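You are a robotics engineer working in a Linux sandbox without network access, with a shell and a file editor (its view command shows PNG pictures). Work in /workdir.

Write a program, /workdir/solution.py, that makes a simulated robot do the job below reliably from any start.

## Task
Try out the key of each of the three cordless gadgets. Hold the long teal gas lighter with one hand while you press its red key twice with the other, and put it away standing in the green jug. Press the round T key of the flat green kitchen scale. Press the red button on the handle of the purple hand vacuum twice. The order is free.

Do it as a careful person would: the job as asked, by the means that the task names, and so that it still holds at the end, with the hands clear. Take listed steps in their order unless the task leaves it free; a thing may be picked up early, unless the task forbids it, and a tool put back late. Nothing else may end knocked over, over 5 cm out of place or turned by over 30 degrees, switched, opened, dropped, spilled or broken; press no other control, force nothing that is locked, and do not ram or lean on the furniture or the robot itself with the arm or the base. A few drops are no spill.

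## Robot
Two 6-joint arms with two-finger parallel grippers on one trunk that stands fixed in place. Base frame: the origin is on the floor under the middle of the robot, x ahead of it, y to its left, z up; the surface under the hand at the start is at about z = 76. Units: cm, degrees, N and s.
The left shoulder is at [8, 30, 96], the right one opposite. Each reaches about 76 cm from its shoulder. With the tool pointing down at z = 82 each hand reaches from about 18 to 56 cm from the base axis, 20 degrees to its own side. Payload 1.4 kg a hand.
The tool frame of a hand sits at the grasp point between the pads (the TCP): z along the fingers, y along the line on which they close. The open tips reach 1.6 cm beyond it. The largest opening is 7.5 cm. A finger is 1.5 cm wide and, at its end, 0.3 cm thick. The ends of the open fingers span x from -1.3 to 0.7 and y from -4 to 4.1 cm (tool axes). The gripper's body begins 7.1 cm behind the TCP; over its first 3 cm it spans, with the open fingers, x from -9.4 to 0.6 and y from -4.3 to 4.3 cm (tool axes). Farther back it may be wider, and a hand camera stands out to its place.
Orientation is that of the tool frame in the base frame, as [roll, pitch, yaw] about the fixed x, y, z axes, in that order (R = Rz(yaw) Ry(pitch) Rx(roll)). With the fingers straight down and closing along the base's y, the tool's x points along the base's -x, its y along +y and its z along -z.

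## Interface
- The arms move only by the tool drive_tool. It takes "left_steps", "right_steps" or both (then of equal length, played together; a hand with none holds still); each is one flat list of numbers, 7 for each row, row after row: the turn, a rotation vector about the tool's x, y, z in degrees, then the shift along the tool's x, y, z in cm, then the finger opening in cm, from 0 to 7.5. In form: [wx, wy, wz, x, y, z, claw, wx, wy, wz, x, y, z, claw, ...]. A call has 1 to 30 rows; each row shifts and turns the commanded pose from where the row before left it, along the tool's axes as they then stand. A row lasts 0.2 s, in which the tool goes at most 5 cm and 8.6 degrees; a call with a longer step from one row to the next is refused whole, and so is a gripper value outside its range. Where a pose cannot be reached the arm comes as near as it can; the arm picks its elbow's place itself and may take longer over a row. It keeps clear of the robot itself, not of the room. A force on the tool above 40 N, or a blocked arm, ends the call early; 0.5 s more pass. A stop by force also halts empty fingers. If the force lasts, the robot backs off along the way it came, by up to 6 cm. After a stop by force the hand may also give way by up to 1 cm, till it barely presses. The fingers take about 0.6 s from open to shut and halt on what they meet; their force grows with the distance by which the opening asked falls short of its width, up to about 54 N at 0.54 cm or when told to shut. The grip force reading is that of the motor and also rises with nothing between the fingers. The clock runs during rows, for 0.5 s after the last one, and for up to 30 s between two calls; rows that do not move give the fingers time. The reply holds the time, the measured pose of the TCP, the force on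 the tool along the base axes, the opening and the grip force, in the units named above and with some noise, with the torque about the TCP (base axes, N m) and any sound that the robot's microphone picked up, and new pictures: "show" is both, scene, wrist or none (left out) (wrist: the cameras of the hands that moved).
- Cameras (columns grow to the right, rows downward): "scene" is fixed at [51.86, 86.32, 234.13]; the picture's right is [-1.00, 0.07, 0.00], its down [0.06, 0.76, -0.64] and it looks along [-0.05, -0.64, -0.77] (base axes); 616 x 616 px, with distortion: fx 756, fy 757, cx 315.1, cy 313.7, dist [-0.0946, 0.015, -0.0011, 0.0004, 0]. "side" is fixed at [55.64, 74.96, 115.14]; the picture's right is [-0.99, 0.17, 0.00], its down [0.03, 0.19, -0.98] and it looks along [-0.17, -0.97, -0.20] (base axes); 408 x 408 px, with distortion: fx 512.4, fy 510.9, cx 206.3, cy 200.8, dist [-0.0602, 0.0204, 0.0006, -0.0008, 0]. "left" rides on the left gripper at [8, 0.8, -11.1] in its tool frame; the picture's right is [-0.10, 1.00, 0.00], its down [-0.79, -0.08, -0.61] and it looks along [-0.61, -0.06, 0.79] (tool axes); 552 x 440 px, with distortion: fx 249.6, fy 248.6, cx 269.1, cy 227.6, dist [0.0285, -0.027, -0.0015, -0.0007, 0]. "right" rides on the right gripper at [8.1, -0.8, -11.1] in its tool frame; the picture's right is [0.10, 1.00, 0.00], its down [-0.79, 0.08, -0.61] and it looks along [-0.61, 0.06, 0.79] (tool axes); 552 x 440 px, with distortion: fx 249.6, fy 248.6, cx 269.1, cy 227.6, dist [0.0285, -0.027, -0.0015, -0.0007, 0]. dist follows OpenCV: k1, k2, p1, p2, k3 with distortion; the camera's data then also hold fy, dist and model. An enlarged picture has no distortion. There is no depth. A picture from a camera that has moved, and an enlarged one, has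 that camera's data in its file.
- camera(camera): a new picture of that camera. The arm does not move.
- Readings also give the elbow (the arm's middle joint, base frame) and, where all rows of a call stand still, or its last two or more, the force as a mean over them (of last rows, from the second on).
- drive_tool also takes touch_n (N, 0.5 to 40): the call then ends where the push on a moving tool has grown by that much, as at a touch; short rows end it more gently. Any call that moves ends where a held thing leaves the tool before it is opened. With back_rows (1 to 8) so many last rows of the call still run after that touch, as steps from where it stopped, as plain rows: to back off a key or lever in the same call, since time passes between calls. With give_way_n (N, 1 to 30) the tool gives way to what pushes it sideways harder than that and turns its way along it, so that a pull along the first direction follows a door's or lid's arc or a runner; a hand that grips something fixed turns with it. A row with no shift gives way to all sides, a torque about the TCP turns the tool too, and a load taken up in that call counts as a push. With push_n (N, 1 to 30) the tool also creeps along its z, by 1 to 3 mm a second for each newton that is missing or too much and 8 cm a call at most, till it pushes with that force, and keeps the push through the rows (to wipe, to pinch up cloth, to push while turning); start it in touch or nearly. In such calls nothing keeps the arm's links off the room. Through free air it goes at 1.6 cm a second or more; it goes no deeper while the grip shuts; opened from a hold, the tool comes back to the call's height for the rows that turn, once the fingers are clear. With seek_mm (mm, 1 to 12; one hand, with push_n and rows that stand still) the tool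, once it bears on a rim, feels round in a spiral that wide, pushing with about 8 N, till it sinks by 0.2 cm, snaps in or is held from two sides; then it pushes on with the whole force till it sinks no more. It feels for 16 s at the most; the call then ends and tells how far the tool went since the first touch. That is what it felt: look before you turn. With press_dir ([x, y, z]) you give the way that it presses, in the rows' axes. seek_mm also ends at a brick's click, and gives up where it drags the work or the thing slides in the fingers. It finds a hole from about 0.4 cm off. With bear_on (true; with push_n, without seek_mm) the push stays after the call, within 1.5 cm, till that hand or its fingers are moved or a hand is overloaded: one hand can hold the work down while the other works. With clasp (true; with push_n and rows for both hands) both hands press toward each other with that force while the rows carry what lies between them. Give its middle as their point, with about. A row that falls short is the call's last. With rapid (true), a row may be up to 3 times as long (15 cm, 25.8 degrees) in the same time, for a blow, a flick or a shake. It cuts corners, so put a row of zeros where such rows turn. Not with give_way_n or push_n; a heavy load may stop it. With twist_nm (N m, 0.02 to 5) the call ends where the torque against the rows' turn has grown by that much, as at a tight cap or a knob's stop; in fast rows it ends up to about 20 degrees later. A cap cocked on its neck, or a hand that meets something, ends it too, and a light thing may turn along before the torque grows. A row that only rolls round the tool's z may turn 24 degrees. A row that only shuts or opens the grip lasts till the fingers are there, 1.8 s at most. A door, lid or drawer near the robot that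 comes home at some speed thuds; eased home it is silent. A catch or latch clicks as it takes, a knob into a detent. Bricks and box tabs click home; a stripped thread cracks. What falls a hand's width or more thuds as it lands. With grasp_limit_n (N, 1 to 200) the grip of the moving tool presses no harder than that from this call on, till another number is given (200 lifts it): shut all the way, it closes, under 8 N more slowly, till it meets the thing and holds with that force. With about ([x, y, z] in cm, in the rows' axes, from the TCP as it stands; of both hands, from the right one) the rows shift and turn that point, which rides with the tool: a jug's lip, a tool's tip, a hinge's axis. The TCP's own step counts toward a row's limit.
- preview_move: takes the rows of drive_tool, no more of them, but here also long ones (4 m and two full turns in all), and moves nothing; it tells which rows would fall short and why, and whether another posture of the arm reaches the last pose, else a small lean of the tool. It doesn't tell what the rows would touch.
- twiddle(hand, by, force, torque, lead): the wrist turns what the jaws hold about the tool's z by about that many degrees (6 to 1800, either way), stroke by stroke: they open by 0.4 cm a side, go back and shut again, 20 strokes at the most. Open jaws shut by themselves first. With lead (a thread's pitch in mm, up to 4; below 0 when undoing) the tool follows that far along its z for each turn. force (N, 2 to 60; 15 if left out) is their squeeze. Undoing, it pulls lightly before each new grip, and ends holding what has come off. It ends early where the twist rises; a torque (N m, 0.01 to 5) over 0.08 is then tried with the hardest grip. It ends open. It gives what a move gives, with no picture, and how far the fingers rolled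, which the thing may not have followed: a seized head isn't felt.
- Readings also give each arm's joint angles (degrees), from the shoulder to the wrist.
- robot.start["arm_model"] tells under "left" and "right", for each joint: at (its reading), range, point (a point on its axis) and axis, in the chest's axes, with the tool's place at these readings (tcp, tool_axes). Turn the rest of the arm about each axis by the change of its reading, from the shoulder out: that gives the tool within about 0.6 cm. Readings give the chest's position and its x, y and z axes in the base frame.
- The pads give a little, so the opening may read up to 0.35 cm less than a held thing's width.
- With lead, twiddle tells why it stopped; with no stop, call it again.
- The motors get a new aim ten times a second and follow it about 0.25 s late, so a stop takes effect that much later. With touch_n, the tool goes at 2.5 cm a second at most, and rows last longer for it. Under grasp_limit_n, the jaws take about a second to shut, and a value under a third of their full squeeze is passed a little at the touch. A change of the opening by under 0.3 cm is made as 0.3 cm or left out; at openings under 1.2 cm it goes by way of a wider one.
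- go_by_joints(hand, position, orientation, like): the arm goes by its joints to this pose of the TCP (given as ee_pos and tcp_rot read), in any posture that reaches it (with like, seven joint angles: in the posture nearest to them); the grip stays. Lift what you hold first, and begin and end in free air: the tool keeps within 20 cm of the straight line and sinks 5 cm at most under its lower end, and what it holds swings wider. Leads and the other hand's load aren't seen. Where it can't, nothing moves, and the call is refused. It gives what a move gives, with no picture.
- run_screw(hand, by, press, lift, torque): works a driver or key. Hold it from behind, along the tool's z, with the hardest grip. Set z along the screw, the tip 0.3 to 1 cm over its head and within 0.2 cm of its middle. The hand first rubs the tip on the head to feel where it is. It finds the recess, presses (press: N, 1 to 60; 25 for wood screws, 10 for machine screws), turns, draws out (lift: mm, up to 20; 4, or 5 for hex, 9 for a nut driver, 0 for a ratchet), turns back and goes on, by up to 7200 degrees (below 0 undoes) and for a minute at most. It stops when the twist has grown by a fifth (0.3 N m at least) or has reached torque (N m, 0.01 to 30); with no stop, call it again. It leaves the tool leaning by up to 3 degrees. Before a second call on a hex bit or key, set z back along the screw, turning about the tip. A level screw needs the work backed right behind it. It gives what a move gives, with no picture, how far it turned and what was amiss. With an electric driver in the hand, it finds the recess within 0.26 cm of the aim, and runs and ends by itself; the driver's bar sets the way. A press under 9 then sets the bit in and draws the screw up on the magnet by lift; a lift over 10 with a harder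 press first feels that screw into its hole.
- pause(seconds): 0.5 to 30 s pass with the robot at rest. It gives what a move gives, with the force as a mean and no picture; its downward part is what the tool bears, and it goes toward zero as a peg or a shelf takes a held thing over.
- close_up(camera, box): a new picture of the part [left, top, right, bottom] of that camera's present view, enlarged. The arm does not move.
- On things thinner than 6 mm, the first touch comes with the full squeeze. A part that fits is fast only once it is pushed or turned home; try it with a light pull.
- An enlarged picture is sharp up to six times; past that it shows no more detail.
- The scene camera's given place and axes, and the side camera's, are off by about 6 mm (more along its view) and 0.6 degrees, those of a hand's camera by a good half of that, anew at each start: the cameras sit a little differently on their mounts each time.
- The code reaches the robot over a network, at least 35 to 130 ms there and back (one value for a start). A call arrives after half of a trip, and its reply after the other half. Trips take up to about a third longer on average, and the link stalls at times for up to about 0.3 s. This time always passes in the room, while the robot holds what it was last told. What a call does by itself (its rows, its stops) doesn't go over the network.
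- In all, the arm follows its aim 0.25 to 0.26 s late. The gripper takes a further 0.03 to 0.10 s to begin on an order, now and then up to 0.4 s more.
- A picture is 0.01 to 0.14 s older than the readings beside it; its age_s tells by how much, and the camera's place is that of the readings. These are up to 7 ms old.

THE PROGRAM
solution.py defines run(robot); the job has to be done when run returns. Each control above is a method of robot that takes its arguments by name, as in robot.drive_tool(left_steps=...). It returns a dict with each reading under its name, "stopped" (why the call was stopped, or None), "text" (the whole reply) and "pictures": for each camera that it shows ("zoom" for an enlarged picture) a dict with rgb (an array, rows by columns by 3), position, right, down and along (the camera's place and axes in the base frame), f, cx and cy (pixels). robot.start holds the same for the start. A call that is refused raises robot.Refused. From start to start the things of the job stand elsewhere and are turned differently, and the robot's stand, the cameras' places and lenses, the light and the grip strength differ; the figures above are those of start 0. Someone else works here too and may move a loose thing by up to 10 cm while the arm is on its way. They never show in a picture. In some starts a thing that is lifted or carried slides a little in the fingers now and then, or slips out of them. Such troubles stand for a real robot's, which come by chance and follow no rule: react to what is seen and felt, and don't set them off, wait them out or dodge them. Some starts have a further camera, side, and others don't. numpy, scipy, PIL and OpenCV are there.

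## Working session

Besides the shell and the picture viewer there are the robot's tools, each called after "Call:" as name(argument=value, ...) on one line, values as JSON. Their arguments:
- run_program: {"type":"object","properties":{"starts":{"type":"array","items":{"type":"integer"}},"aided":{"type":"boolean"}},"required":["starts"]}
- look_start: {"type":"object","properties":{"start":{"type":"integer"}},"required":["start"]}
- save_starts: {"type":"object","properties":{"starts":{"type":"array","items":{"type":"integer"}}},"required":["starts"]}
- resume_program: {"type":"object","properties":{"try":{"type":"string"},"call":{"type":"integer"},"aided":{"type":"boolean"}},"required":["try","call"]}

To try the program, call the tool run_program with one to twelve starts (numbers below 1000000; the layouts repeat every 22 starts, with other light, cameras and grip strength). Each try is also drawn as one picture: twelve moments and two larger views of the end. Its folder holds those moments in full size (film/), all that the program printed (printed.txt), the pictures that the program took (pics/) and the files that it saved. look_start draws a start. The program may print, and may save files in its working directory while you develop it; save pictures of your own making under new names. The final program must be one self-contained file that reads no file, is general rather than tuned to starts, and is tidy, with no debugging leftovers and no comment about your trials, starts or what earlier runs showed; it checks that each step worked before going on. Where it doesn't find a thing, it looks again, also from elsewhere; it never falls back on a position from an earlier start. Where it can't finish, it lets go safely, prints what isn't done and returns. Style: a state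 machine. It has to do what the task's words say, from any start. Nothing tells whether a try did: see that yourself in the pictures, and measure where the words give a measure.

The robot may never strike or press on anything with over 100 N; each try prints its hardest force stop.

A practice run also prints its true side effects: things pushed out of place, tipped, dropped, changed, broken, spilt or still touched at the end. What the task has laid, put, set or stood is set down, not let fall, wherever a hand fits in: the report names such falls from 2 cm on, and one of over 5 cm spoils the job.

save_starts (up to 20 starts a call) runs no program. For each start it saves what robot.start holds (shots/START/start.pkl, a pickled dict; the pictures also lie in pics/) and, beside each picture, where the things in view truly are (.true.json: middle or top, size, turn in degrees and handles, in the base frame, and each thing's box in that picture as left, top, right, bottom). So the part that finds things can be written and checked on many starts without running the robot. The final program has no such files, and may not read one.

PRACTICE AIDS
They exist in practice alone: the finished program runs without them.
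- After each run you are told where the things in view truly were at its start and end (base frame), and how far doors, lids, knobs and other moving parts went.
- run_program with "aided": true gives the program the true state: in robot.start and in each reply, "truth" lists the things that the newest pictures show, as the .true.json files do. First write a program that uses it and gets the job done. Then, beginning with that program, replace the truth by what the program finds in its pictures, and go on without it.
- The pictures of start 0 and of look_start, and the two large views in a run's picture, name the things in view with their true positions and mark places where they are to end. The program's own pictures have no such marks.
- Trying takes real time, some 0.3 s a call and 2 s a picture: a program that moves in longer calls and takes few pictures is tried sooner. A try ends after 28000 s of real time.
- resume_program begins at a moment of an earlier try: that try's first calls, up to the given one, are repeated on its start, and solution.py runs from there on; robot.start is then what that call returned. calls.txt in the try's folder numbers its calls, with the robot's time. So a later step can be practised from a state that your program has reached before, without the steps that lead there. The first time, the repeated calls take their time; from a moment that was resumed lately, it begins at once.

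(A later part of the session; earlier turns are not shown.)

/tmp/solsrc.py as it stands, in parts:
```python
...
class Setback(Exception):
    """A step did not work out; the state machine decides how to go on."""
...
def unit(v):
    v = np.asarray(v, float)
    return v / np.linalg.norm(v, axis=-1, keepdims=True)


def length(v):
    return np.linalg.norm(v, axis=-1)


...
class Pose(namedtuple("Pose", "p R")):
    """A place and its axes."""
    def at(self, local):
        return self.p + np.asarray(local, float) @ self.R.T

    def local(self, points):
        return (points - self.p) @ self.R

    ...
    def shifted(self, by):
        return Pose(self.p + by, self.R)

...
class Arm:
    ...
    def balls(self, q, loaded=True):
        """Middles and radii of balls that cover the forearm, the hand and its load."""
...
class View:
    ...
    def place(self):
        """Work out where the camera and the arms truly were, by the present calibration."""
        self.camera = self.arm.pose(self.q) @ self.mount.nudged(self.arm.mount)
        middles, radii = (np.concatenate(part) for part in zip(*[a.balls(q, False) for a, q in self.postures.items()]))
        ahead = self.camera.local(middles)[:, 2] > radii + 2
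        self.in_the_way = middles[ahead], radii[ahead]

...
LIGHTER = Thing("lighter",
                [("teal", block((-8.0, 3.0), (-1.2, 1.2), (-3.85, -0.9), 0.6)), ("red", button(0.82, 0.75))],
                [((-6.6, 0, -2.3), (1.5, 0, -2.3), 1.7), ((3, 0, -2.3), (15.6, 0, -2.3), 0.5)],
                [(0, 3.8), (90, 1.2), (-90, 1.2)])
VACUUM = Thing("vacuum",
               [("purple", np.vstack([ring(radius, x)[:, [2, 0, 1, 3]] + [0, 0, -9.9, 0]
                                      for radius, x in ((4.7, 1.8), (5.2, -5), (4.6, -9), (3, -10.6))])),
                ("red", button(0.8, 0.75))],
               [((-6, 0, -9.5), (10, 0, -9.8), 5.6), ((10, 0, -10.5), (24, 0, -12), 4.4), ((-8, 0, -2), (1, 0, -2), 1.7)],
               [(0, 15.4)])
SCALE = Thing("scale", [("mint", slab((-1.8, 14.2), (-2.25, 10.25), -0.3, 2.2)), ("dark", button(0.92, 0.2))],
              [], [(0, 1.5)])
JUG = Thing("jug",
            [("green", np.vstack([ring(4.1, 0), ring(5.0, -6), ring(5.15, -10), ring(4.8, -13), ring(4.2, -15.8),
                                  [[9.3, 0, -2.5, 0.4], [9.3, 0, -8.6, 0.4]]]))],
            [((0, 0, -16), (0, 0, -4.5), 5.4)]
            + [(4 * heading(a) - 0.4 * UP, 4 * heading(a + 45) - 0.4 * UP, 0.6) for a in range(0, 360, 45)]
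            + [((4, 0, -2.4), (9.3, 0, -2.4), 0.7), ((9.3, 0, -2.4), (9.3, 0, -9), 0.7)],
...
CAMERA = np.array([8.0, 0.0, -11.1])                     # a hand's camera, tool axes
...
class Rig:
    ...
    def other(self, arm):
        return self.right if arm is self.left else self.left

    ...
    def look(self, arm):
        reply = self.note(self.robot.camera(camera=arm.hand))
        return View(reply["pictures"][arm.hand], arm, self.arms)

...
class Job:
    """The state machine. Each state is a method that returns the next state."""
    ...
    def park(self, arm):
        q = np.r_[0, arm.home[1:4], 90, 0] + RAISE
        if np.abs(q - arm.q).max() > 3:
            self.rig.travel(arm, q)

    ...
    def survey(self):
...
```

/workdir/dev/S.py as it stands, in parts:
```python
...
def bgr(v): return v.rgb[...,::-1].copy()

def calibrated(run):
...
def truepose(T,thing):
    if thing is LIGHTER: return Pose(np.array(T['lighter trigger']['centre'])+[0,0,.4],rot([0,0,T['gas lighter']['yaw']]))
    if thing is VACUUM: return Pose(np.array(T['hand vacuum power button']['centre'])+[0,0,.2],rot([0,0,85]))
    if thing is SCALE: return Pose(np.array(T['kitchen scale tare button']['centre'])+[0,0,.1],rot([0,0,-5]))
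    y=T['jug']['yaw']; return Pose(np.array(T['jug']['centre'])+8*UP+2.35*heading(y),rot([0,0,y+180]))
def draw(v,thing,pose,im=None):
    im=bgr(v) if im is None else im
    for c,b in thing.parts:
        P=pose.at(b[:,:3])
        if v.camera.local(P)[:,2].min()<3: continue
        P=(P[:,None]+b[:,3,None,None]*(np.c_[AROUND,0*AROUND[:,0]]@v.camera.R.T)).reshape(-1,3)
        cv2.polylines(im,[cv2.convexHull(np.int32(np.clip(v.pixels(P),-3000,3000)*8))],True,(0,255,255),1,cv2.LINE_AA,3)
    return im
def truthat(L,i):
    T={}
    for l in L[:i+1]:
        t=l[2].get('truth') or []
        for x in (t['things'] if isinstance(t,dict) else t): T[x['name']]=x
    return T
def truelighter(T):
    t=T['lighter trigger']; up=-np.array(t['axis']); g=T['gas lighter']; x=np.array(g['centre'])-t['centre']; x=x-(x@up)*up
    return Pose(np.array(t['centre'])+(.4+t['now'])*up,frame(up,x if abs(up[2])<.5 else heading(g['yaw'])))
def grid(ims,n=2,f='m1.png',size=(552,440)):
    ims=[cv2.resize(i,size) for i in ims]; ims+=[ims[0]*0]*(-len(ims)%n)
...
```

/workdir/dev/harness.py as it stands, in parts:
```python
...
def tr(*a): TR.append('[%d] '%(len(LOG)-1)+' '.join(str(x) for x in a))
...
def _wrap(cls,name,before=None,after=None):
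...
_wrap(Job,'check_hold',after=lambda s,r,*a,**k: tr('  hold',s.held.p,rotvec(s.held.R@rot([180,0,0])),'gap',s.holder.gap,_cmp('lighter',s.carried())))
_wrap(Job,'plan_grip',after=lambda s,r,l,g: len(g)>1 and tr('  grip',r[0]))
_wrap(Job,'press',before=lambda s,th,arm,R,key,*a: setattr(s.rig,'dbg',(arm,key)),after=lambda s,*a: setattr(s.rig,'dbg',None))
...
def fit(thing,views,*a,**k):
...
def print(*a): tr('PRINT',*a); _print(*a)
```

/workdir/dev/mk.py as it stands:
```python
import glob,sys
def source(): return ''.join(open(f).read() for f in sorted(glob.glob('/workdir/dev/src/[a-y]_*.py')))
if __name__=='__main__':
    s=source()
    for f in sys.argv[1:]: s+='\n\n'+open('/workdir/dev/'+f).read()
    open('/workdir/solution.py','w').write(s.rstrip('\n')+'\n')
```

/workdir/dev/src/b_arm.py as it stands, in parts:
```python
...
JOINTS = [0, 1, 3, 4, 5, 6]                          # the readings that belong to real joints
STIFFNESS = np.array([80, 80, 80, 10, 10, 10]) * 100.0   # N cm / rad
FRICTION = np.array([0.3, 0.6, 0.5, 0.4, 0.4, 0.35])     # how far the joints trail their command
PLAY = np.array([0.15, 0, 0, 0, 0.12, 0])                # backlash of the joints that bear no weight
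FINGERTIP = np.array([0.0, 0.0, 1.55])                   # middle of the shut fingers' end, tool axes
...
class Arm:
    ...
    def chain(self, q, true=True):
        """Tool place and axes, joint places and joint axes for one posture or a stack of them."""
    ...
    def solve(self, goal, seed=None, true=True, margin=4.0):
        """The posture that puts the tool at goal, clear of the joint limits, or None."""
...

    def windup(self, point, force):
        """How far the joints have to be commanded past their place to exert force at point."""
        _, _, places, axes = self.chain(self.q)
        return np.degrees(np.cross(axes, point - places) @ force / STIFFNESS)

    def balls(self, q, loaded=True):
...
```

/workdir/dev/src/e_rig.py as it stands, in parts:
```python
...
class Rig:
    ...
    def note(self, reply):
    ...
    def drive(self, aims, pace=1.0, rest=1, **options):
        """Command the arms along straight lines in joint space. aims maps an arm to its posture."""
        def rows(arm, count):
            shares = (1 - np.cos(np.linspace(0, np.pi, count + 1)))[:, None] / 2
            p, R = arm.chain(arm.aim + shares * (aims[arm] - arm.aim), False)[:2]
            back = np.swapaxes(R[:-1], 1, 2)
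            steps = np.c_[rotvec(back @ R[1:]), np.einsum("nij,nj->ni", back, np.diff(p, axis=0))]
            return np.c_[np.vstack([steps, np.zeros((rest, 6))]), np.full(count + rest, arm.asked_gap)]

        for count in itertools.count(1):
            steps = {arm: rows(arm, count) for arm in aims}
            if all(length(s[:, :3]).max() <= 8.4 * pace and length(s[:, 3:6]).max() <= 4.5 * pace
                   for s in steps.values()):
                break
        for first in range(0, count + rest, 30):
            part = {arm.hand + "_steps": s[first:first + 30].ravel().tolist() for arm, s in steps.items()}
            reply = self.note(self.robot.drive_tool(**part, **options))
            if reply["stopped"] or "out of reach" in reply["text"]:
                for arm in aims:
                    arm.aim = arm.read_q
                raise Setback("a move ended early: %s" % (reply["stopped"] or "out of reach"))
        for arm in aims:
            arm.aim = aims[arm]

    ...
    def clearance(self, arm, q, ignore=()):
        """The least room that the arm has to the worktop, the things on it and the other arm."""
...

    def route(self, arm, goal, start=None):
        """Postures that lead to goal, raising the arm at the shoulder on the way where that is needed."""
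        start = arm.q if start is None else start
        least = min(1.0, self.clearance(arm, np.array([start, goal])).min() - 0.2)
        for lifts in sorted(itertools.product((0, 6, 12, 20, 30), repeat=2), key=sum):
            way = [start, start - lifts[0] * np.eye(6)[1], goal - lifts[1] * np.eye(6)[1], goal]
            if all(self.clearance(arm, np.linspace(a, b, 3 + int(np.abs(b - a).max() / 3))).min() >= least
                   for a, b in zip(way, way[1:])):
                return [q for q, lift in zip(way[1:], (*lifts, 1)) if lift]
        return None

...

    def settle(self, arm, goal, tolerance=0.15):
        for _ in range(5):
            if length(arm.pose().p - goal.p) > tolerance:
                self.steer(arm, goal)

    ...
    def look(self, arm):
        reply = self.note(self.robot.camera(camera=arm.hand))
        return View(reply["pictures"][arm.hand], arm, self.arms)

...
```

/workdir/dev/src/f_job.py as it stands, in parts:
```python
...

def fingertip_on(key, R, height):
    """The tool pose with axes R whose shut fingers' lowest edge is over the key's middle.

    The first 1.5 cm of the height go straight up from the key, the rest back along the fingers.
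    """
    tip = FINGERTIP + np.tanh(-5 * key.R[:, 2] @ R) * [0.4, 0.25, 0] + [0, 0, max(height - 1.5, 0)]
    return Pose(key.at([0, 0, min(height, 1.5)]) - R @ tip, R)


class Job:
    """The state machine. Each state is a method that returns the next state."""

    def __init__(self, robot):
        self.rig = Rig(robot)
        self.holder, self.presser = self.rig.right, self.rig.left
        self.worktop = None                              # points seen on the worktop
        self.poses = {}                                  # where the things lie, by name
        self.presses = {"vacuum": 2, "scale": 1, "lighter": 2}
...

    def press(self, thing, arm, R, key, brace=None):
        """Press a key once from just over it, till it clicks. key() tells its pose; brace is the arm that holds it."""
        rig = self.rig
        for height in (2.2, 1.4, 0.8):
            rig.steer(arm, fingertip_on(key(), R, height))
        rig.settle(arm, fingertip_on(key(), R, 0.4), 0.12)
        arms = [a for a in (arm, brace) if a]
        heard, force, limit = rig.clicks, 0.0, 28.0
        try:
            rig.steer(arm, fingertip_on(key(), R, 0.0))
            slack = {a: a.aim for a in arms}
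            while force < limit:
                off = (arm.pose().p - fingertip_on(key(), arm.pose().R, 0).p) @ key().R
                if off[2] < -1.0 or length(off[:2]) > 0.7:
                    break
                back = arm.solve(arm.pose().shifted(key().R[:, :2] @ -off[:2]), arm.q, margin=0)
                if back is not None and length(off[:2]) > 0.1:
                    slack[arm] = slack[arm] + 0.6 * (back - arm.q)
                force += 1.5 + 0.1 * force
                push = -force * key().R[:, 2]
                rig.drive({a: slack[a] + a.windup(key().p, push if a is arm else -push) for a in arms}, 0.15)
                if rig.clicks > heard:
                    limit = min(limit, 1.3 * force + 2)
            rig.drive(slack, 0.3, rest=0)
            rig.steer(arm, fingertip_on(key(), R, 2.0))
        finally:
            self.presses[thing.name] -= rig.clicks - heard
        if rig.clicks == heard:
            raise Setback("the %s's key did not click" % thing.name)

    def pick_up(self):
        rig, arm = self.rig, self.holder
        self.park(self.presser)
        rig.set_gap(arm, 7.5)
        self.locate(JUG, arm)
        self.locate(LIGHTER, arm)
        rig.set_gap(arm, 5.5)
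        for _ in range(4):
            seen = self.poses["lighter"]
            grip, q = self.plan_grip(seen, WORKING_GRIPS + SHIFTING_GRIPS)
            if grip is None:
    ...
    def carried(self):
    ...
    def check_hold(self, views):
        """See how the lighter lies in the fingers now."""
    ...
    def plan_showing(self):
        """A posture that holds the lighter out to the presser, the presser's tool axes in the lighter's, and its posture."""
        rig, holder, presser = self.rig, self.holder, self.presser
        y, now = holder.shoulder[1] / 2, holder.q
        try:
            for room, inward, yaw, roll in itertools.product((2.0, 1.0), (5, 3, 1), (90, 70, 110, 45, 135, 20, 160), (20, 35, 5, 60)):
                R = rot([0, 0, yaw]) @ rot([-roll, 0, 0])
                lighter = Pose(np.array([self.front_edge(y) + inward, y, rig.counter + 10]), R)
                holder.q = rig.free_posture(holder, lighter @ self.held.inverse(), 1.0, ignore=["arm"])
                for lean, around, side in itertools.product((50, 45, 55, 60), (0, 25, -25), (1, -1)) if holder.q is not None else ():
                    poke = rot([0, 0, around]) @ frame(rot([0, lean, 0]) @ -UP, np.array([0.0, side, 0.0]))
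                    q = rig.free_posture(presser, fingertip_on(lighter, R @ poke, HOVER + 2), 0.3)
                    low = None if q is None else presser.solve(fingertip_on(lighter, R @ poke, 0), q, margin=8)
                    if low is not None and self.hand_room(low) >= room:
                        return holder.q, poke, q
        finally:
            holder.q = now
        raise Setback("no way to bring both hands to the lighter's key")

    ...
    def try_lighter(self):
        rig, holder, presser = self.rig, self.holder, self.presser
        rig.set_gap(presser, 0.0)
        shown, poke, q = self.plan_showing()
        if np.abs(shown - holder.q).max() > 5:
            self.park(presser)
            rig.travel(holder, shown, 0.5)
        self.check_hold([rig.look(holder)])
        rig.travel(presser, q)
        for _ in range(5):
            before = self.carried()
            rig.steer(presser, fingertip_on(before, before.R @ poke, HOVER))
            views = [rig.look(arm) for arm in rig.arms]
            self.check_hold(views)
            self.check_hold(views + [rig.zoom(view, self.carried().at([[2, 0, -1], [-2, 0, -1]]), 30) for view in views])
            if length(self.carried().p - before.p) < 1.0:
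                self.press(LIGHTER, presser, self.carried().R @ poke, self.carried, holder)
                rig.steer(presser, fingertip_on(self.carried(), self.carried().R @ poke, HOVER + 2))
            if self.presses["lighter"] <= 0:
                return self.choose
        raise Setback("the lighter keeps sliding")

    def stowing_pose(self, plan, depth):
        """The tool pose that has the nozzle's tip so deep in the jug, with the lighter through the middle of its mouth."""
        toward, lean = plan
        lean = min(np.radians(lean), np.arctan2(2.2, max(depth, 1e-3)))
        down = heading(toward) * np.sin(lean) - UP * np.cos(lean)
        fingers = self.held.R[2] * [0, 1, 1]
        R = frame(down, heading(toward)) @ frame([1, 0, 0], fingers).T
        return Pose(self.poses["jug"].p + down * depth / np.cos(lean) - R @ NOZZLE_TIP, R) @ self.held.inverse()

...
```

```bash
cd /workdir/dev; python3 - <<'E'
f='src/b_arm.py'; s=open(f).read()
s=s.replace('''    def windup(self, point, force):
        """How far the joints have to be commanded past their place to exert force at point."""
        _, _, places, axes = self.chain(self.q)
        return np.degrees(np.cross(axes, point - places) @ force / STIFFNESS)
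''','''    def levers(self, point):
        """For each joint, how a point of the hand moves when the joint turns by a degree."""
        _, _, places, axes = self.chain(self.q)
        return np.radians(np.cross(axes, point - places))

    def windup(self, point, force):
        """How far the joints have to be commanded past their place to exert force at point."""
        return self.levers(point) @ force / STIFFNESS
''')
s=s.replace('''STIFFNESS = np.array([80, 80, 80, 10, 10, 10]) * 100.0   # N cm / rad
''','''SHOULDER = np.eye(6)[1]                              # a degree of the joint that lowers the whole arm
STIFFNESS = np.array([2.44, 2.44, 2.44, 0.305, 0.305, 0.305])   # N cm per square degree
''')
open(f,'w').write(s)

f='src/e_rig.py'; s=open(f).read()
a=s.index('    def route('); b=s.index('    def settle(')
s=s[:a]+'''    def route(self, arm, goal):
        """Postures that lead to goal, raising the arm at the shoulder on the way where that is needed.

        Where the start or the goal is close to something, the way may be as close, but only near them.
        """
        ends = np.array([arm.q, goal])
        places, spare = arm.chain(ends)[0], self.clearance(arm, ends) - 0.3
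        for lifts in sorted(itertools.product((0, 6, 12, 20, 30), repeat=2), key=sum):
            way = [arm.q, arm.q - lifts[0] * SHOULDER, goal - lifts[1] * SHOULDER, goal]
            qs = np.vstack([np.linspace(a, b, 3 + int(np.abs(b - a).max() / 3)) for a, b in zip(way, way[1:])])
            least = (spare + 0.1 * length(arm.chain(qs)[0][:, None] - places)).min(1)
            if (self.clearance(arm, qs) >= np.minimum(least, 1.0)).all():
                return [q for q, lift in zip(way[1:], (*lifts, 1)) if lift]
        return None

    def travel(self, arm, goal, pace=1.0):
        way = self.route(arm, goal)
        if way is None:
            raise Setback("no free way for the %s arm" % arm.hand)
        for q in way[:-1]:
            self.drive({arm: q}, pace, rest=0)
        self.drive({arm: goal + FRICTION * np.clip(goal - arm.q, -1, 1)}, pace)

    def step(self, arm, q, pace=0.3):
        """One short move to a posture, with each joint commanded past it by as much as it will trail."""
        way, lead = q - arm.q, np.clip(arm.aim - arm.q, -3 * FRICTION, 3 * FRICTION)
        least = FRICTION * np.clip(way / 0.6, -1, 1)
        too_little = (np.abs(way) > 0.12) & ((least - lead) * way > 0)
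        self.drive({arm: q + np.where(too_little, least, lead)}, pace, rest=2)

    def steer(self, arm, goal, raised=0.0):
        """One short move to a pose, or to as far over it as the shoulder alone raises the hand."""
        q = arm.solve(goal, arm.q, margin=1.0)
        if q is None:
            raise Setback("the %s arm cannot reach a pose" % arm.hand)
        self.step(arm, q - arm.raising(raised))

'''+s[b:]
s=s.replace('''    def settle(self, arm, goal, tolerance=0.15):
        for _ in range(5):''','''    def settle(self, arm, goal, tolerance=0.2):
        for _ in range(4):''')
s=s.replace('''        reply = self.note(self.robot.camera(camera=arm.hand))
''','''        self.note(self.robot.pause(seconds=0.5))         # the soft joints swing out
        reply = self.note(self.robot.camera(camera=arm.hand))
''')
s=s.replace('''        for count in itertools.count(1):
            steps''','''        swing = max(np.abs(aims[arm] - arm.aim).max() for arm in aims)
        for count in itertools.count(1 + int(swing / (8 * pace))):
            steps''')
open(f,'w').write(s)

f='src/b_arm.py'; s=open(f).read()
s=s.replace('''    def windup(self''','''    def raising(self, height):
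        """The turn of the shoulder that lowers the hand by so much."""
        return SHOULDER * height / length(self.levers(self.pose().p)[1])

    def windup(self''')
open(f,'w').write(s)

f='src/f_job.py'; s=open(f).read()
a=s.index('def fingertip_on('); b=s.index('class Job')
s=s[:a]+'''def finger_edge(key, R):
    """The point of the shut fingers' end that meets a key first, in tool axes."""
    return FINGERTIP + np.tanh(-5 * key.R[:, 2] @ R) * [0.4, 0.25, 0]


def fingertip_on(key, R, height):
    """The tool pose with axes R whose shut fingers are over the key's middle.

    The first 1.5 cm of the height go straight up from the key, the rest back along the fingers.
    """
    return Pose(key.at([0, 0, min(height, 1.5)]) - R @ (finger_edge(key, R) + [0, 0, max(height - 1.5, 0)]), R)


'''+s[b:]
a=s.index('    def press('); b=s.index('    def pick_up(')
s=s[:a]+'''    def press(self, thing, arm, R, key, brace=None):
        """Press a key once from over it. key() tells its pose; brace is the arm that holds the thing."""
        heard = self.rig.clicks
        try:
            self.touch(arm, R, key, heard)
            self.push(arm, key, brace, heard)
        finally:
            self.presses[thing.name] -= self.rig.clicks - heard
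        if self.rig.clicks == heard:
            raise Setback("the %s's key did not click" % thing.name)

    def touch(self, arm, R, key, heard):
        """Set the fingertip on a key. The wrist aims and the shoulder lowers, so that the tip never bobs."""
        rig, used = self.rig, [1, 3, 4]
        rig.steer(arm, fingertip_on(key(), R, 0), raised=2.0)
        for _ in range(7):
            tip = arm.pose().at(finger_edge(key(), R))
            height = key().local(tip)[2]
            if height < 0.15 or rig.clicks > heard:
                return
            turn = np.zeros(6)
            turn[used] = np.linalg.solve(arm.levers(tip)[used].T, key().p - tip)
            rig.step(arm, arm.q + turn - arm.raising(np.clip(height - 0.4, 0, height / 2)), 0.15)

    def push(self, arm, key, brace, heard):
        """Wind the joints up for a growing force on the key till somewhat after it clicks, then lift off."""
        rig, force, limit = self.rig, 0.0, 28.0
        slack = {a: a.aim for a in (arm, brace) if a}
        while force < limit:
            off = key().local(arm.pose().at(finger_edge(key(), arm.pose().R)))
            if off[2] < -1.6 or length(off[:2]) > 1.0:
                break
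            if rig.clicks > heard:
                limit = min(limit, 1.4 * force + 2.5)
            force += 1.5 + 0.1 * force
            load = force * key().R[:, 2]
            rig.drive({a: slack[a] + a.windup(key().p, -load if a is arm else load) for a in slack}, 0.15)
        rig.drive(slack, 0.3, rest=0)
        rig.drive({arm: slack[arm] - arm.raising(3.0)}, 0.3)

'''+s[b:]
s=s.replace('''            self.check_hold(views + [rig.zoom(view, self.carried().at([[2, 0, -1], [-2, 0, -1]]), 30) for view in views])
            if length(self.carried().p - before.p) < 1.0:
                self.press(LIGHTER, presser, self.carried().R @ poke, self.carried, holder)
''','''            if length(self.carried().p - before.p) < 1.0:
                aim = self.sight_key(views[0])
                self.press(LIGHTER, presser, self.carried().R @ poke, lambda: self.carried().shifted(aim), holder)
''')
s=s.replace('''    def stowing_pose(self''','''    def sight_key(self, view):
        """By how much the presser's own camera sees the held lighter's key off its supposed place."""
        supposed = self.carried()
        zoom = self.rig.zoom(view, supposed.at([[3, 0, -2], [-2, 0, -1]]), 25)
        pose, agree = fit(LIGHTER, [view, zoom], supposed, np.array([0.4, 0.4, 0.4, 2, 2, 2]), (1.2, 0.5))
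        if agree[1, 0] < 20:
            raise Setback("the lighter's key is not plain to see")
        return pose.p - supposed.p

    def stowing_pose(self''')
s=s.replace('''for room, inward, yaw, roll in itertools.product((2.0, 1.0), (5, 3, 1), (90, 70, 110, 45, 135, 20, 160), (20, 35, 5, 60))''','''for room, inward, yaw, roll in itertools.product((2.0, 1.0), (8, 5, 3), (90, 70, 110, 45, 135, 20, 160), (10, 20, 35, 60))''')
s=s.replace("rig.counter + 10]), R)","rig.counter + 8.5]), R)")
open(f,'w').write(s)

f='harness.py'; s=open(f).read()
s=s.replace("_wrap(Job,'plan_grip'","_wrap(Job,'sight_key',after=lambda s,r,*a: tr('  sight',r))\n_wrap(Job,'push',before=lambda *a: tr('   push'))\n_wrap(Job,'plan_grip'")
open(f,'w').write(s)
E
python3 -c "
import numpy as np
print(8000*np.radians(1)**2,1000*np.radians(1)**2)"; python3 sim.py 17 0 20 | cut -c1-200; python3 mk.py harness.py
```

```text
2.4369393582936687 0.3046174197867086
17 v t20 r1 s t15 r1 Grip(lean=30, slant=0, side=1, back=2.5) show x48 yaw90 nx-0.17 poke[-0.8  0.  -0.6] r1,1 stow 0 8 r3 [ 45. -28. 105.] 0s
[[True, True, True, True, True, True], [True, True, True, True, True, True]]
0 v t25 r1 s t15 r1 Grip(lean=20, slant=10, side=1, back=2.5) show x53 yaw90 nx-0.17 poke[-0.8  0.  -0.6] r1,1 stow 0 8 r2 [ 44. -24. 105.] 0s
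20 v t35 r1 s t15 r1 Grip(lean=10, slant=0, side=-1, back=2.5) lay[ 52. -21.]70 Grip(lean=30, slant=0, side=1, back=2.5) show x58 yaw90 nx-0.17 poke[-0.7 -0.3 -0.6] r1,1 stow 0 8 r2 [ 46. -20. 105.] 1
```

Call:
run_program(starts=[17], aided=true)

```text
start 17: the program ran to its end; ended at 302 s after 192 calls; force stops 0; side effects: none; picture: runs/011_start17/film.png
truly, at the start (base frame, cm): gas lighter middle [49.0, -18.6, 77.5], turned 80.0 degrees; lighter trigger middle [48.3, -22.5, 79.4], slid to -0.0 (shut 0.0, open 0.4); jug middle [58.1, -52.8, 84.0], turned 70.0 degrees; kitchen scale tare button middle [42.5, 4.5, 77.4], slid to -0.0 (shut 0.0, open 0.2); hand vacuum power button middle [61.3, -23.0, 91.2], slid to -0.0 (shut 0.0, open 0.2); hand vacuum middle [62.0, -15.0, 83.6], turned -95.0 degrees; capsule lid middle [54.0, 38.3, 100.1], turned to -0.0 degrees (shut 0.0, open 100.0); coffee machine middle [60.7, 37.7, 87.6], turned -95.0 degrees; kitchen scale middle [49.0, 7.9, 76.6], turned -95.0 degrees; coffee key middle [63.1, 33.9, 96.5], slid to -0.0 (shut 0.0, open 0.4); water tank middle [70.7, 36.7, 86.7], turned -95.0 degrees; toaster cancel button middle [58.1, 61.1, 79.8], slid to -0.0 (shut 0.0, open 0.2); coffee machine cord middle [71.4, 27.6, 77.4]; sixth sideboard door middle [41.5, -17.4, 46.5], turned to 0.0 degrees (shut 0.0, open 95.0)
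truly, at the end (base frame, cm): gas lighter middle [58.3, -51.4, 88.1], turned -12.0 degrees; lighter trigger middle [55.6, -50.4, 91.5], slid to -0.0 (shut 0.0, open 0.4); jug middle [58.1, -52.8, 84.0], turned 70.0 degrees; kitchen scale tare button middle [42.5, 4.5, 77.4], slid to -0.0 (shut 0.0, open 0.2); hand vacuum power button middle [61.3, -23.0, 91.2], slid to -0.0 (shut 0.0, open 0.2); capsule lid middle [54.0, 38.3, 100.1], turned to -0.0 degrees (shut 0.0, open 100.0); hand vacuum middle [62.0, -15.0, 83.6], turned -95.0 degrees; coffee machine middle [60.7, 37.7, 87.6], turned -95.0 degrees; coffee key middle [63.1, 33.9, 96.5], slid to -0.0 (shut 0.0, open 0.4); kitchen scale middle [49.0, 7.9, 76.6], turned -95.0 degrees
truly, parts that move: lighter trigger slides from 0 (shut) to 4 (open) mm: -0 at the start, -0 to 4 on the way, -0 at the end; kitchen scale tare button slides from 0 (shut) to 2 (open) mm: -0 at the start, -0 to 2 on the way, -0 at the end; hand vacuum power button slides from 0 (shut) to 2 (open) mm: -0 at the start, -0 to 2 on the way, -0 at the end; capsule lid turns from 0 (shut) to 100 (open) degrees: -0 at the start, -0 to -0 on the way, -0 at the end; coffee key slides from 0 (shut) to 4 (open) mm: -0 at the start, -0 to -0 on the way, -0 at the end; toaster cancel button slides from 0 (shut) to 2 (open) mm: -0 at the start, -0 to -0 on the way, -0 at the end; sixth sideboard door turns from 0 (shut) to 95 (open) degrees: 0 at the start, 0 to 0 on the way, 0 at the end; fifth sideboard door turns from 0 (shut) to 95 (open) degrees: 0 at the start, 0 to 0 on the way, 0 at the end
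```

```bash
cd /workdir; cat runs/011_start17/trace.txt | cut -c1-170 | sed 's/  */ /g' | head -150
```

```text
[0] == survey t=0
[31] at vacuum [ 61.16 -22.88 91.66] yaw 81 up [0.01 0. 1. ] | err [-0.14 0.12 0.26] true 85.0
[31] at scale [42.63 4.46 77.68] yaw -5 up [ 0. -0. 1.] | err [ 0.13 -0.04 0.18] true -5.0
[31] at lighter [ 48.42 -22.56 80.1 ] yaw 80 up [ 0. -0. 1.] | err [ 0.12 -0.06 0.3 ] true (80.0, 0)
[31] at jug [ 58.37 -50.36 91.91] yaw -105 up [-0. -0. 1.] | err [-0.53 0.23 -0.09] true -110.0
[31] == try_vacuum t=36
[37] fit vacuum 1 [[13, 24], [24, 24]]
[37] at vacuum [ 61.85 -22.79 91.6 ] yaw 64 up [0.01 0. 1. ] | err [0.55 0.21 0.2 ] true 85.0
[38] fit vacuum 1 [[24, 24]]
[38] key vacuum [ 61.78 -22.73 91.52] yaw 64 up [0.01 0. 1. ] | err [0.48 0.27 0.12] true 85.0
[39] off [0.05 0.17 1.58] F [4.0, 0.5, 0.3] key [ 61.78 -22.73 91.52] clicks 0
[40] off [ 0.16 -0.01 0.7 ] F [-5.1, 0.0, -1.3] key [ 61.78 -22.73 91.52] clicks 0
[41] off [ 0.09 -0.11 0.65] F [0.9, -0.8, 1.4] key [ 61.78 -22.73 91.52] clicks 0
[42] off [ 0.02 -0. 0.13] F [1.2, 0.3, 1.3] key [ 61.78 -22.73 91.52] clicks 0
[42] push
[43] ! None ['heard: click']
[43] off [-0.05 0.03 0.03] F [0.0, -0.4, 2.6] key [ 61.78 -22.73 91.52] clicks 1
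[44] off [-0.08 0.08 -0.17] F [0.9, -0.1, 3.7] key [ 61.78 -22.73 91.52] clicks 1
[45] off [-0.09 0.08 -0.35] F [-10.2, -1.3, 1.1] key [ 61.78 -22.73 91.52] clicks 1
[46] off [-0.1 -0.04 0.1 ] F [-1.5, -0.9, 1.5] key [ 61.78 -22.73 91.52] clicks 1
[47] off [-0. 0. 1.59] F [5.8, 0.3, 0.9] key [ 61.78 -22.73 91.52] clicks 1
[51] fit vacuum 1 [[15, 24], [24, 24]]
[51] at vacuum [ 62.04 -22.8 91.58] yaw 64 up [0.01 0. 1. ] | err [0.74 0.2 0.18] true 85.0
[52] fit vacuum 1 [[24, 24]]
[52] key vacuum [ 61.96 -22.74 91.51] yaw 64 up [0.01 0. 1. ] | err [0.66 0.26 0.11] true 85.0
[53] off [-0.12 0.05 1.51] F [-5.4, -1.0, -3.8] key [ 61.96 -22.74 91.51] clicks 1
[54] off [ 0.05 -0.18 1.15] F [-5.4, -1.3, -1.1] key [ 61.96 -22.74 91.51] clicks 1
[55] off [ 0.1 -0.11 0.59] F [-4.3, -1.4, -0.8] key [ 61.96 -22.74 91.51] clicks 1
[56] off [-0.04 0.07 0.1 ] F [-6.1, -1.6, -1.8] key [ 61.96 -22.74 91.51] clicks 1
[56] push
[57] ! None ['heard: click']
[57] off [-0.04 0.07 -0.03] F [-0.1, -1.2, 3.0] key [ 61.96 -22.74 91.51] clicks 2
[58] off [-0.03 0.06 -0.21] F [5.5, 0.9, 5.7] key [ 61.96 -22.74 91.51] clicks 2
[59] off [-0.01 0.07 -0.3 ] F [0.4, -0.5, 6.1] key [ 61.96 -22.74 91.51] clicks 2
[60] off [-0.01 0.05 -0.07] F [2.3, 1.7, 2.0] key [ 61.96 -22.74 91.51] clicks 2
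[61] off [0.01 0.04 1.61] F [7.6, 1.9, 1.0] key [ 61.96 -22.74 91.51] clicks 2
[62] == try_scale t=88
[68] fit scale 1 [[14, 14], [24, 24]]
[68] at scale [42.49 4.18 77.54] yaw -5 up [ 0. -0. 1.] | err [-0.01 -0.32 0.04] true -5.0
[69] fit scale 1 [[24, 24]]
[69] key scale [42.5 4.17 77.62] yaw -5 up [ 0. -0. 1.] | err [ 0. -0.33 0.12] true -5.0
[70] off [ 0.67 -0.41 1.81] F [0.1, -0.2, 1.7] key [42.5 4.17 77.62] clicks 2
[71] off [ 0.14 -0.03 0.71] F [-2.7, 2.7, 0.8] key [42.5 4.17 77.62] clicks 2
[72] off [ 0.13 -0.03 0.32] F [-1.1, 1.1, 1.9] key [42.5 4.17 77.62] clicks 2
[73] off [ 0.05 -0. 0.02] F [-2.8, 3.3, 1.8] key [42.5 4.17 77.62] clicks 2
[73] push
[74] off [ 0.04 -0.03 0.02] F [-0.9, 1.3, 2.6] key [42.5 4.17 77.62] clicks 2
[75] ! None ['heard: click']
[75] off [ 0.02 -0.02 -0.12] F [-0.6, 0.6, 4.8] key [42.5 4.17 77.62] clicks 3
[76] off [-0.01 -0.03 -0.23] F [0.2, -0.3, 5.1] key [42.5 4.17 77.62] clicks 3
[77] off [-0.03 -0.05 -0.27] F [-1.3, 0.7, 6.5] key [42.5 4.17 77.62] clicks 3
[78] off [ 0.02 -0.03 -0.13] F [-3.1, 2.7, 1.6] key [42.5 4.17 77.62] clicks 3
[79] off [ 0.6 -0.44 1.71] F [2.4, -1.4, -1.4] key [42.5 4.17 77.62] clicks 3
[80] == pick_up t=118
[85] fit jug 1 [[18, 18]]
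[85] at jug [ 58.61 -50.64 92.04] yaw -107 up [-0. -0. 1.] | err [-0.3 -0.05 0.04] true -110.0
[88] fit lighter 1 [[24, 24], [24, 24]]
[88] at lighter [ 48.38 -22.34 79.95] yaw 80 up [ 0. -0. 1.] | err [0.08 0.16 0.15] true (80.0, 0)
[89] grip Grip(lean=30, slant=0, side=1, back=2.5)
[93] fit lighter 1 [[24, 24], [24, 24]]
[93] at lighter [ 48.38 -22.42 79.84] yaw 80 up [ 0. -0.01 1. ] | err [0.08 0.08 0.04] true (80.0, 0)
[103] fit lighter 1 [[12, 12], [24, 24]]
[103] hold [2.87 0. 0.05] [ 0.27 -27.77 -2.07] gap 2.34 lighter [ 48.34 -22.49 83.63] yaw 82 up [-0.01 -0.03 1. ] | err [0.24 0.11 0.03] true (80.0, 0)
[103] == try_lighter t=155
[109] fit lighter 1 [[12, 12], [21, 24]]
[109] hold [ 2.51 -0.09 0.94] [ -0.25 -23.13 0.85] gap 2.34 lighter [ 50.17 -15.42 83.34] yaw 72 up [-0.83 0.22 0.52] | err [ 0.88 -0.07 -0.57] true (65.0, 58)
[115] fit lighter 2 [[16, 27], [41, 47]]
[115] hold [ 3.29 0.02 -0.45] [ -3.45 -34.13 1.78] gap 2.34 lighter [ 48.97 -14.92 84.26] yaw 62 up [-0.78 0.41 0.48] | err [-0.33 0.43 0.36] true (65.0, 58)
[120] fit lighter 2 [[20, 21], [41, 48]]
[120] hold [ 3.24 0.04 -0.24] [ -3.58 -34.62 -4.18] gap 2.34 lighter [ 49.13 -14.87 84.17] yaw 64 up [-0.79 0.42 0.45] | err [-0.16 0.48 0.26] true (65.0, 58)
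[121] fit lighter 2 [[24, 26], [48, 48]]
[121] sight [ 0.57 -0.76 0.18]
[122] off [-0.15 -2.15 0.74] F [-4.1, 3.8, 1.6] key [ 49.73 -15.63 84.33] clicks 3
[123] off [-0.11 -0.55 0.03] F [-2.8, 3.2, 1.8] key [ 49.73 -15.63 84.33] clicks 3
[123] push
[124] off [-0.11 -0.46 -0.07] F [-4.5, 3.0, 3.7] key [ 49.73 -15.63 84.33] clicks 3
[125] off [-0.12 -0.52 -0.1 ] F [-3.0, 2.1, 1.7] key [ 49.74 -15.62 84.34] clicks 3
[126] off [-0.16 -0.44 -0.24] F [-5.6, 3.9, 3.9] key [ 49.72 -15.53 84.4 ] clicks 3
[127] off [-0.16 -0.4 -0.43] F [-6.6, 4.6, 5.0] key [ 49.68 -15.45 84.45] clicks 3
[128] off [-0.19 -0.43 -0.59] F [-8.4, 4.9, 4.5] key [ 49.55 -15.34 84.36] clicks 3
[129] ! None ['heard: click']
[129] off [-0.13 -0.45 -0.78] F [-10.3, 5.9, 5.4] key [ 49.53 -15.24 84.45] clicks 4
[130] off [-0.12 -0.36 -0.92] F [-9.1, 4.9, 6.9] key [ 49.51 -15.18 84.5 ] clicks 4
[131] off [-0.07 -0.45 -1.06] F [-11.6, 6.6, 7.9] key [ 49.45 -15.08 84.48] clicks 4
[132] off [-0.15 -0.36 -1.24] F [-12.8, 6.6, 8.9] key [ 49.43 -14.93 84.59] clicks 4
[133] off [-0.15 -0.67 -0.08] F [-1.2, 1.6, 1.0] key [ 49.61 -15.65 84.11] clicks 4
[134] off [-0.39 -2.03 0.43] F [2.8, -1.9, -1.9] key [ 49.62 -15.65 84.12] clicks 4
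[140] fit lighter 2 [[24, 26], [42, 48]]
[140] hold [ 3.19 0.02 -0.27] [ 1.29 -35.52 -0.43] gap 2.34 lighter [ 49.02 -14.93 83.93] yaw 63 up [-0.73 0.42 0.54] | err [-0.17 0.42 0.32] true (65.0, 58)
[141] fit lighter 2 [[24, 24], [48, 48]]
[141] sight [ 0.57 -0.91 0.2 ]
[142] off [-0.08 -2.08 0.72] F [-5.3, 3.4, 2.0] key [ 49.59 -15.84 84.13] clicks 4
[143] off [-0.2 -0.19 0.25] F [-4.2, 3.9, 1.8] key [ 49.65 -15.83 84.18] clicks 4
[144] off [-0.03 0.08 0.06] F [-2.7, 2.4, 0.6] key [ 49.65 -15.83 84.18] clicks 4
[144] push
[145] off [ 0.07 0.09 -0.03] F [-4.6, 3.0, 2.3] key [ 49.63 -15.83 84.14] clicks 4
[146] off [ 0.16 0.13 -0.14] F [-5.0, 4.3, 2.6] key [ 49.64 -15.83 84.18] clicks 4
[147] off [ 0.2 0.2 -0.26] F [-7.2, 4.3, 3.9] key [ 49.67 -15.83 84.22] clicks 4
[148] off [ 0.24 0.17 -0.39] F [-3.8, 4.2, 4.7] key [ 49.67 -15.8 84.28] clicks 4
[149] ! None ['heard: click']
[149] off [ 0.28 0.23 -0.59] F [-4.1, 4.0, 4.9] key [ 49.67 -15.77 84.33] clicks 5
[150] off [ 0.24 0.21 -0.76] F [-7.6, 5.6, 6.5] key [ 49.6 -15.65 84.31] clicks 5
[151] off [ 0.2 0.26 -0.95] F [-6.9, 3.4, 7.9] key [ 49.6 -15.54 84.45] clicks 5
[152] off [ 0.17 0.27 -1.02] F [-11.5, 7.5, 8.7] key [ 49.57 -15.47 84.45] clicks 5
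[153] off [ 0.03 -0.05 -0.14] F [-1.4, 1.7, 2.0] key [ 49.57 -15.85 83.98] clicks 5
[154] off [-0.2 -1.31 0.49] F [-0.2, 0.9, -0.3] key [ 49.57 -15.85 83.98] clicks 5
[155] == stow t=234
[165] fit lighter 3 [[13, 24], [25, 42]]
[165] hold [2.82 0.06 0.35] [ -0.38 -32.8 0.17] gap 2.34 lighter [ 54.27 -48.91 111.35] yaw -6 up [-0.92 0.38 -0.08] | err [ 0.34 -0.06 0.17] true (-4.0, 93)
[165] fit jug 1 [[6, 6]]
[168] fit jug 1 [[19, 19]]
[168] at jug [ 59.77 -52.44 92.24] yaw -89 up [ 0. -0. 1.] | err [ 0.86 -1.84 0.24] true -110.0
[175] fit lighter 3 [[32, 48], [51, 72]]
[175] hold [ 1.59 0.18 -0.11] [ 4.68 -34.87 -1.94] gap 2.34 lighter [ 54.79 -50.33 112.53] yaw -47 up [-0.88 0.45 -0.15] | err [0.55 0.01 1.36] true (-28.0, 95)
[175] fit jug 1 [[21, 21]]
[175] at jug [ 59.13 -51.7 92.21] yaw -107 up [ 0. -0. 1.] | err [ 0.23 -1.11 0.21] true -110.0
[175] at jug [ 59.77 -52.44 92.24] yaw -89 up [ 0. -0. 1.] | err [ 0.86 -1.84 0.24] true -110.0
[190] at lighter [ 57.95 -51.49 93.35] yaw -24 up [-0.86 0.49 -0.17] | err [ 2.69 -1.26 1.96] true (-12.0, 106)
[190] == finish t=293
```

View /workdir/runs/011_start17/film.png

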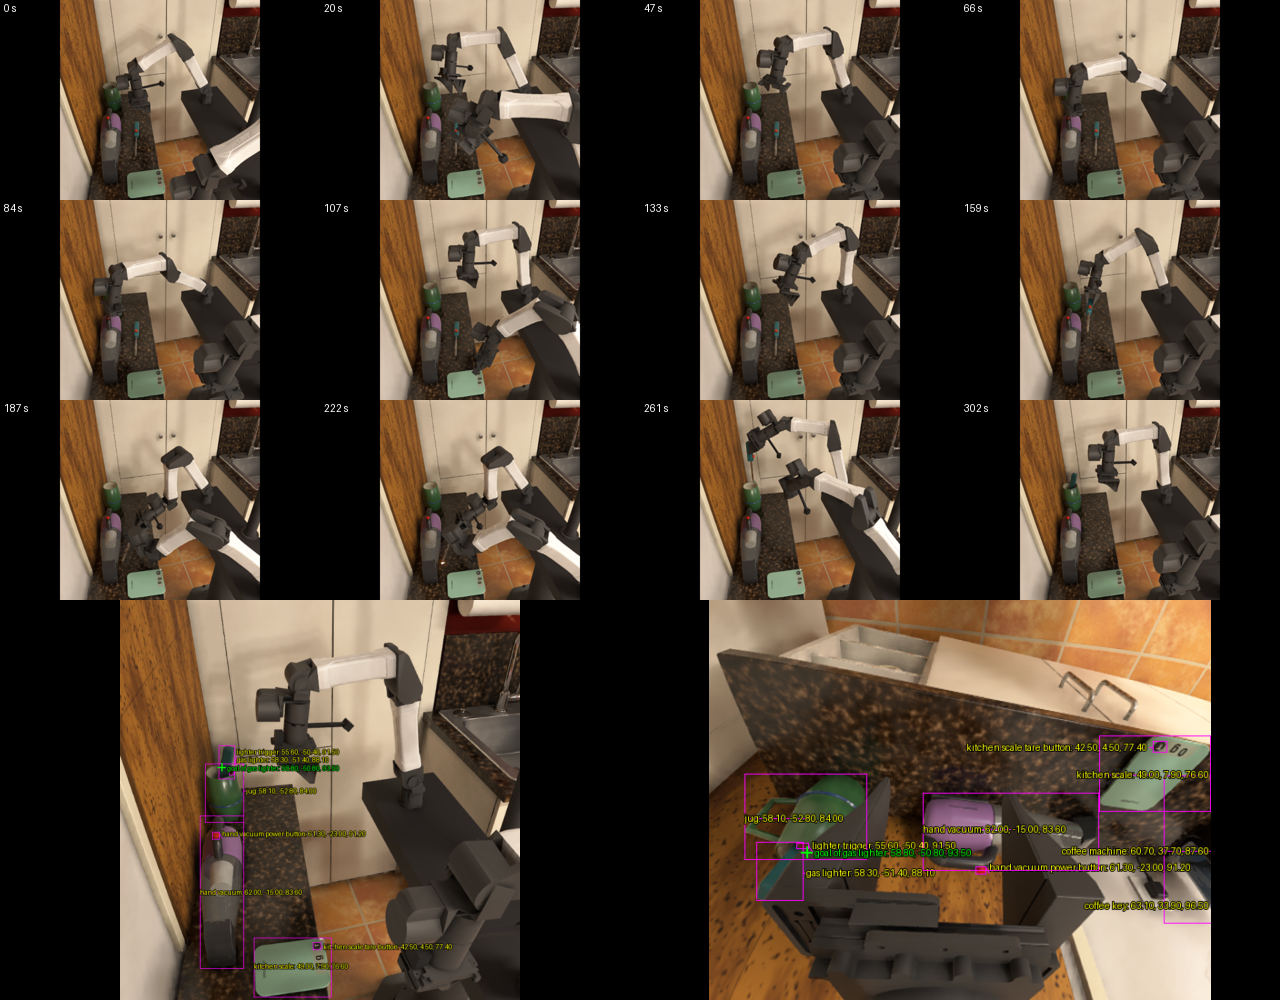

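```bash
cd /workdir/dev; rm -f /tmp/cal_008*; cat > t17.py <<'E'
from S import *
run=sys.argv[1]; L,arms,V,z=calibrated(run); print(z,[(a.offset,a.mount,a.shift) for a in arms])
ims=[]
for i in map(int,sys.argv[2:]):
    T=truthat(L,i); im=bgr(V[i])
    for th in (VACUUM,JUG,SCALE): im=draw(V[i],th,truepose(T,th),im)
    im=draw(V[i],LIGHTER,truelighter(T),im); cv2.putText(im,str(i),(5,20),0,.7,(255,255,255),2); ims.append(im); print(i,V[i].arm.hand,V[i].q.round())
grid(ims,3,size=(460,367))
E
python3 t17.py 011_start17 37 38 113 115 162 164 172 174 175 2>&1 | tail -12; python3 - <<'E'
import pickle
L=pickle.load(open('/workdir/runs/011_start17/log.pkl','rb'))
print([(i,l[1].get('camera')[0],l[0][1]) for i,l in enumerate(L) if 'camera' in l[1] and i>100])
E
```

```text
76.14944553345335 [(array([ 0.06,  0.28, -0.29,  0.79,  1.66,  1.23]), array([-0.52,  0.11, -0.49, -0.2 , -0.46,  0.01]), array([ 0.18, -0.32, -0.04])), (array([-0.07, -0.21,  0.  ,  4.36, -0.15,  0.1 ]), array([ 0.27, -0.32, -0.16, -0.45,  0.31, -0.05]), array([ 1.8 , -0.07, -0.45]))]
37 right [  11.   49.   40.   72.   87. -101.]
38 right [  11.   49.   40.   72.   87. -101.]
113 left [ 36.  46.  95. -24.  56.   6.]
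115 right [ 10.  33. 150. -70.  90. 107.]
162 left [56. 56. 33. 20. 86. -2.]
164 right [-22.  14.  72.  29.  90.   1.]
172 left [ 58.  66.  19.  25.  89. -71.]
174 right [-23.  14.  73.  25.  90.  -1.]
175 left [ 58.  66.  18.  25.  89. -71.]
[(103, 'r', 'a'), (109, 'r', 'a'), (113, 'l', 'a'), (115, 'r', 'a'), (118, 'l', 'a'), (120, 'r', 'a'), (121, 'l', 'l'), (138, 'l', 'a'), (140, 'r', 'a'), (141, 'l', 'l'), (162, 'l', 'a'), (164, 'r', 'a'), (165, 'l', 'l'), (168, 'l', 'a'), (172, 'l', 'a'), (174, 'r', 'a'), (175, 'l', 'l')]
```

View /workdir/dev/m1.png

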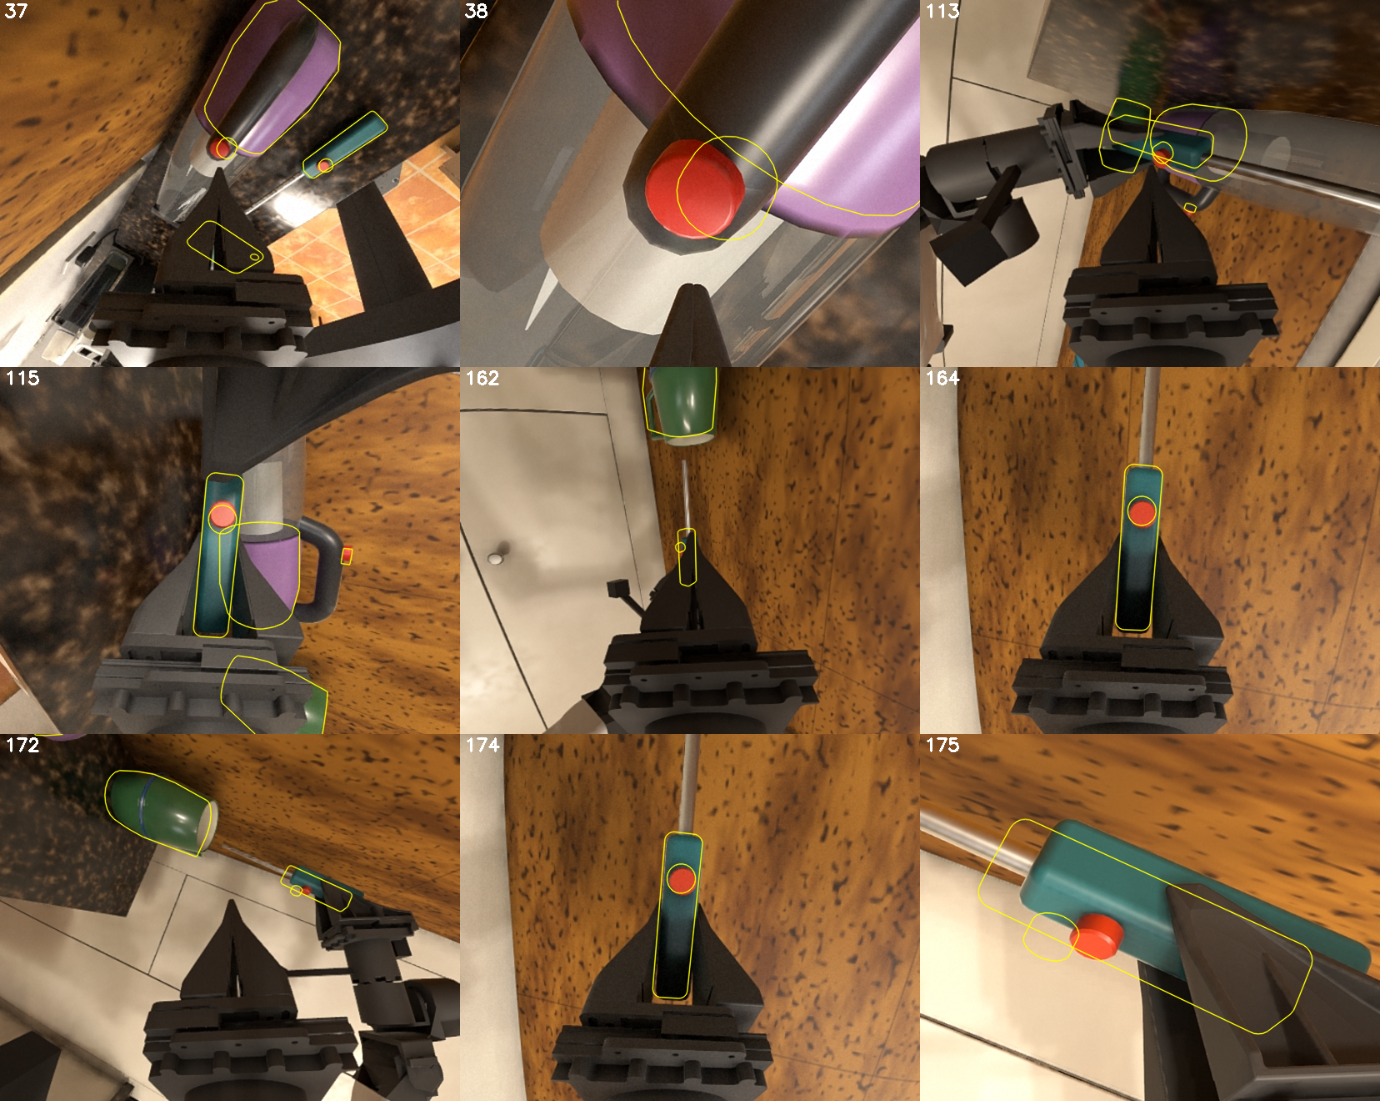

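```bash
cd /workdir/dev; cat > x3.py <<'E'
def _run(robot):
    j=Job(robot); j.survey(); rig=j.rig; rs=np.random.RandomState(int(robot.start['left_joint angles'][1]*10))
    for a in rig.arms:
        j.park(rig.other(a)); n=0; qs=[]
        while len(qs)<22:
            q=np.array([rs.uniform(15,60) if a is rig.left else rs.uniform(-25,30),rs.uniform(-10,65),rs.uniform(18,135),rs.uniform(-40,80),rs.uniform(55,125),rs.uniform(-105,105)])
            P=a.pose(q); eye=P.at(CAMERA); d=P.R@unit([-.35,0,1])
            if not(95<P.p[2]<115 and 25<P.p[0]<j.poses['vacuum'].p[0]+1 and P.p[1]<14 and d[2]<-.35): continue
            hit=eye+d*(76-eye[2])/d[2]
            if not(j.poses['scale'].p[0]-3<hit[0]<j.poses['vacuum'].p[0]+12 and -55<hit[1]<10): continue
            if rig.clearance(a,q)>3 and a.balls(q)[0][:,0].max()<j.poses['vacuum'].p[0]+3: qs.append(q)
        while qs:
            q=qs.pop(int(np.argmin([np.abs(q-a.q).sum() for q in qs])))
            if rig.route(a,q): rig.travel(a,q); rig.look(a)
    for a in rig.arms: j.park(a)
E
python3 mk.py harness.py x3.py
```

```text
(no output)
```

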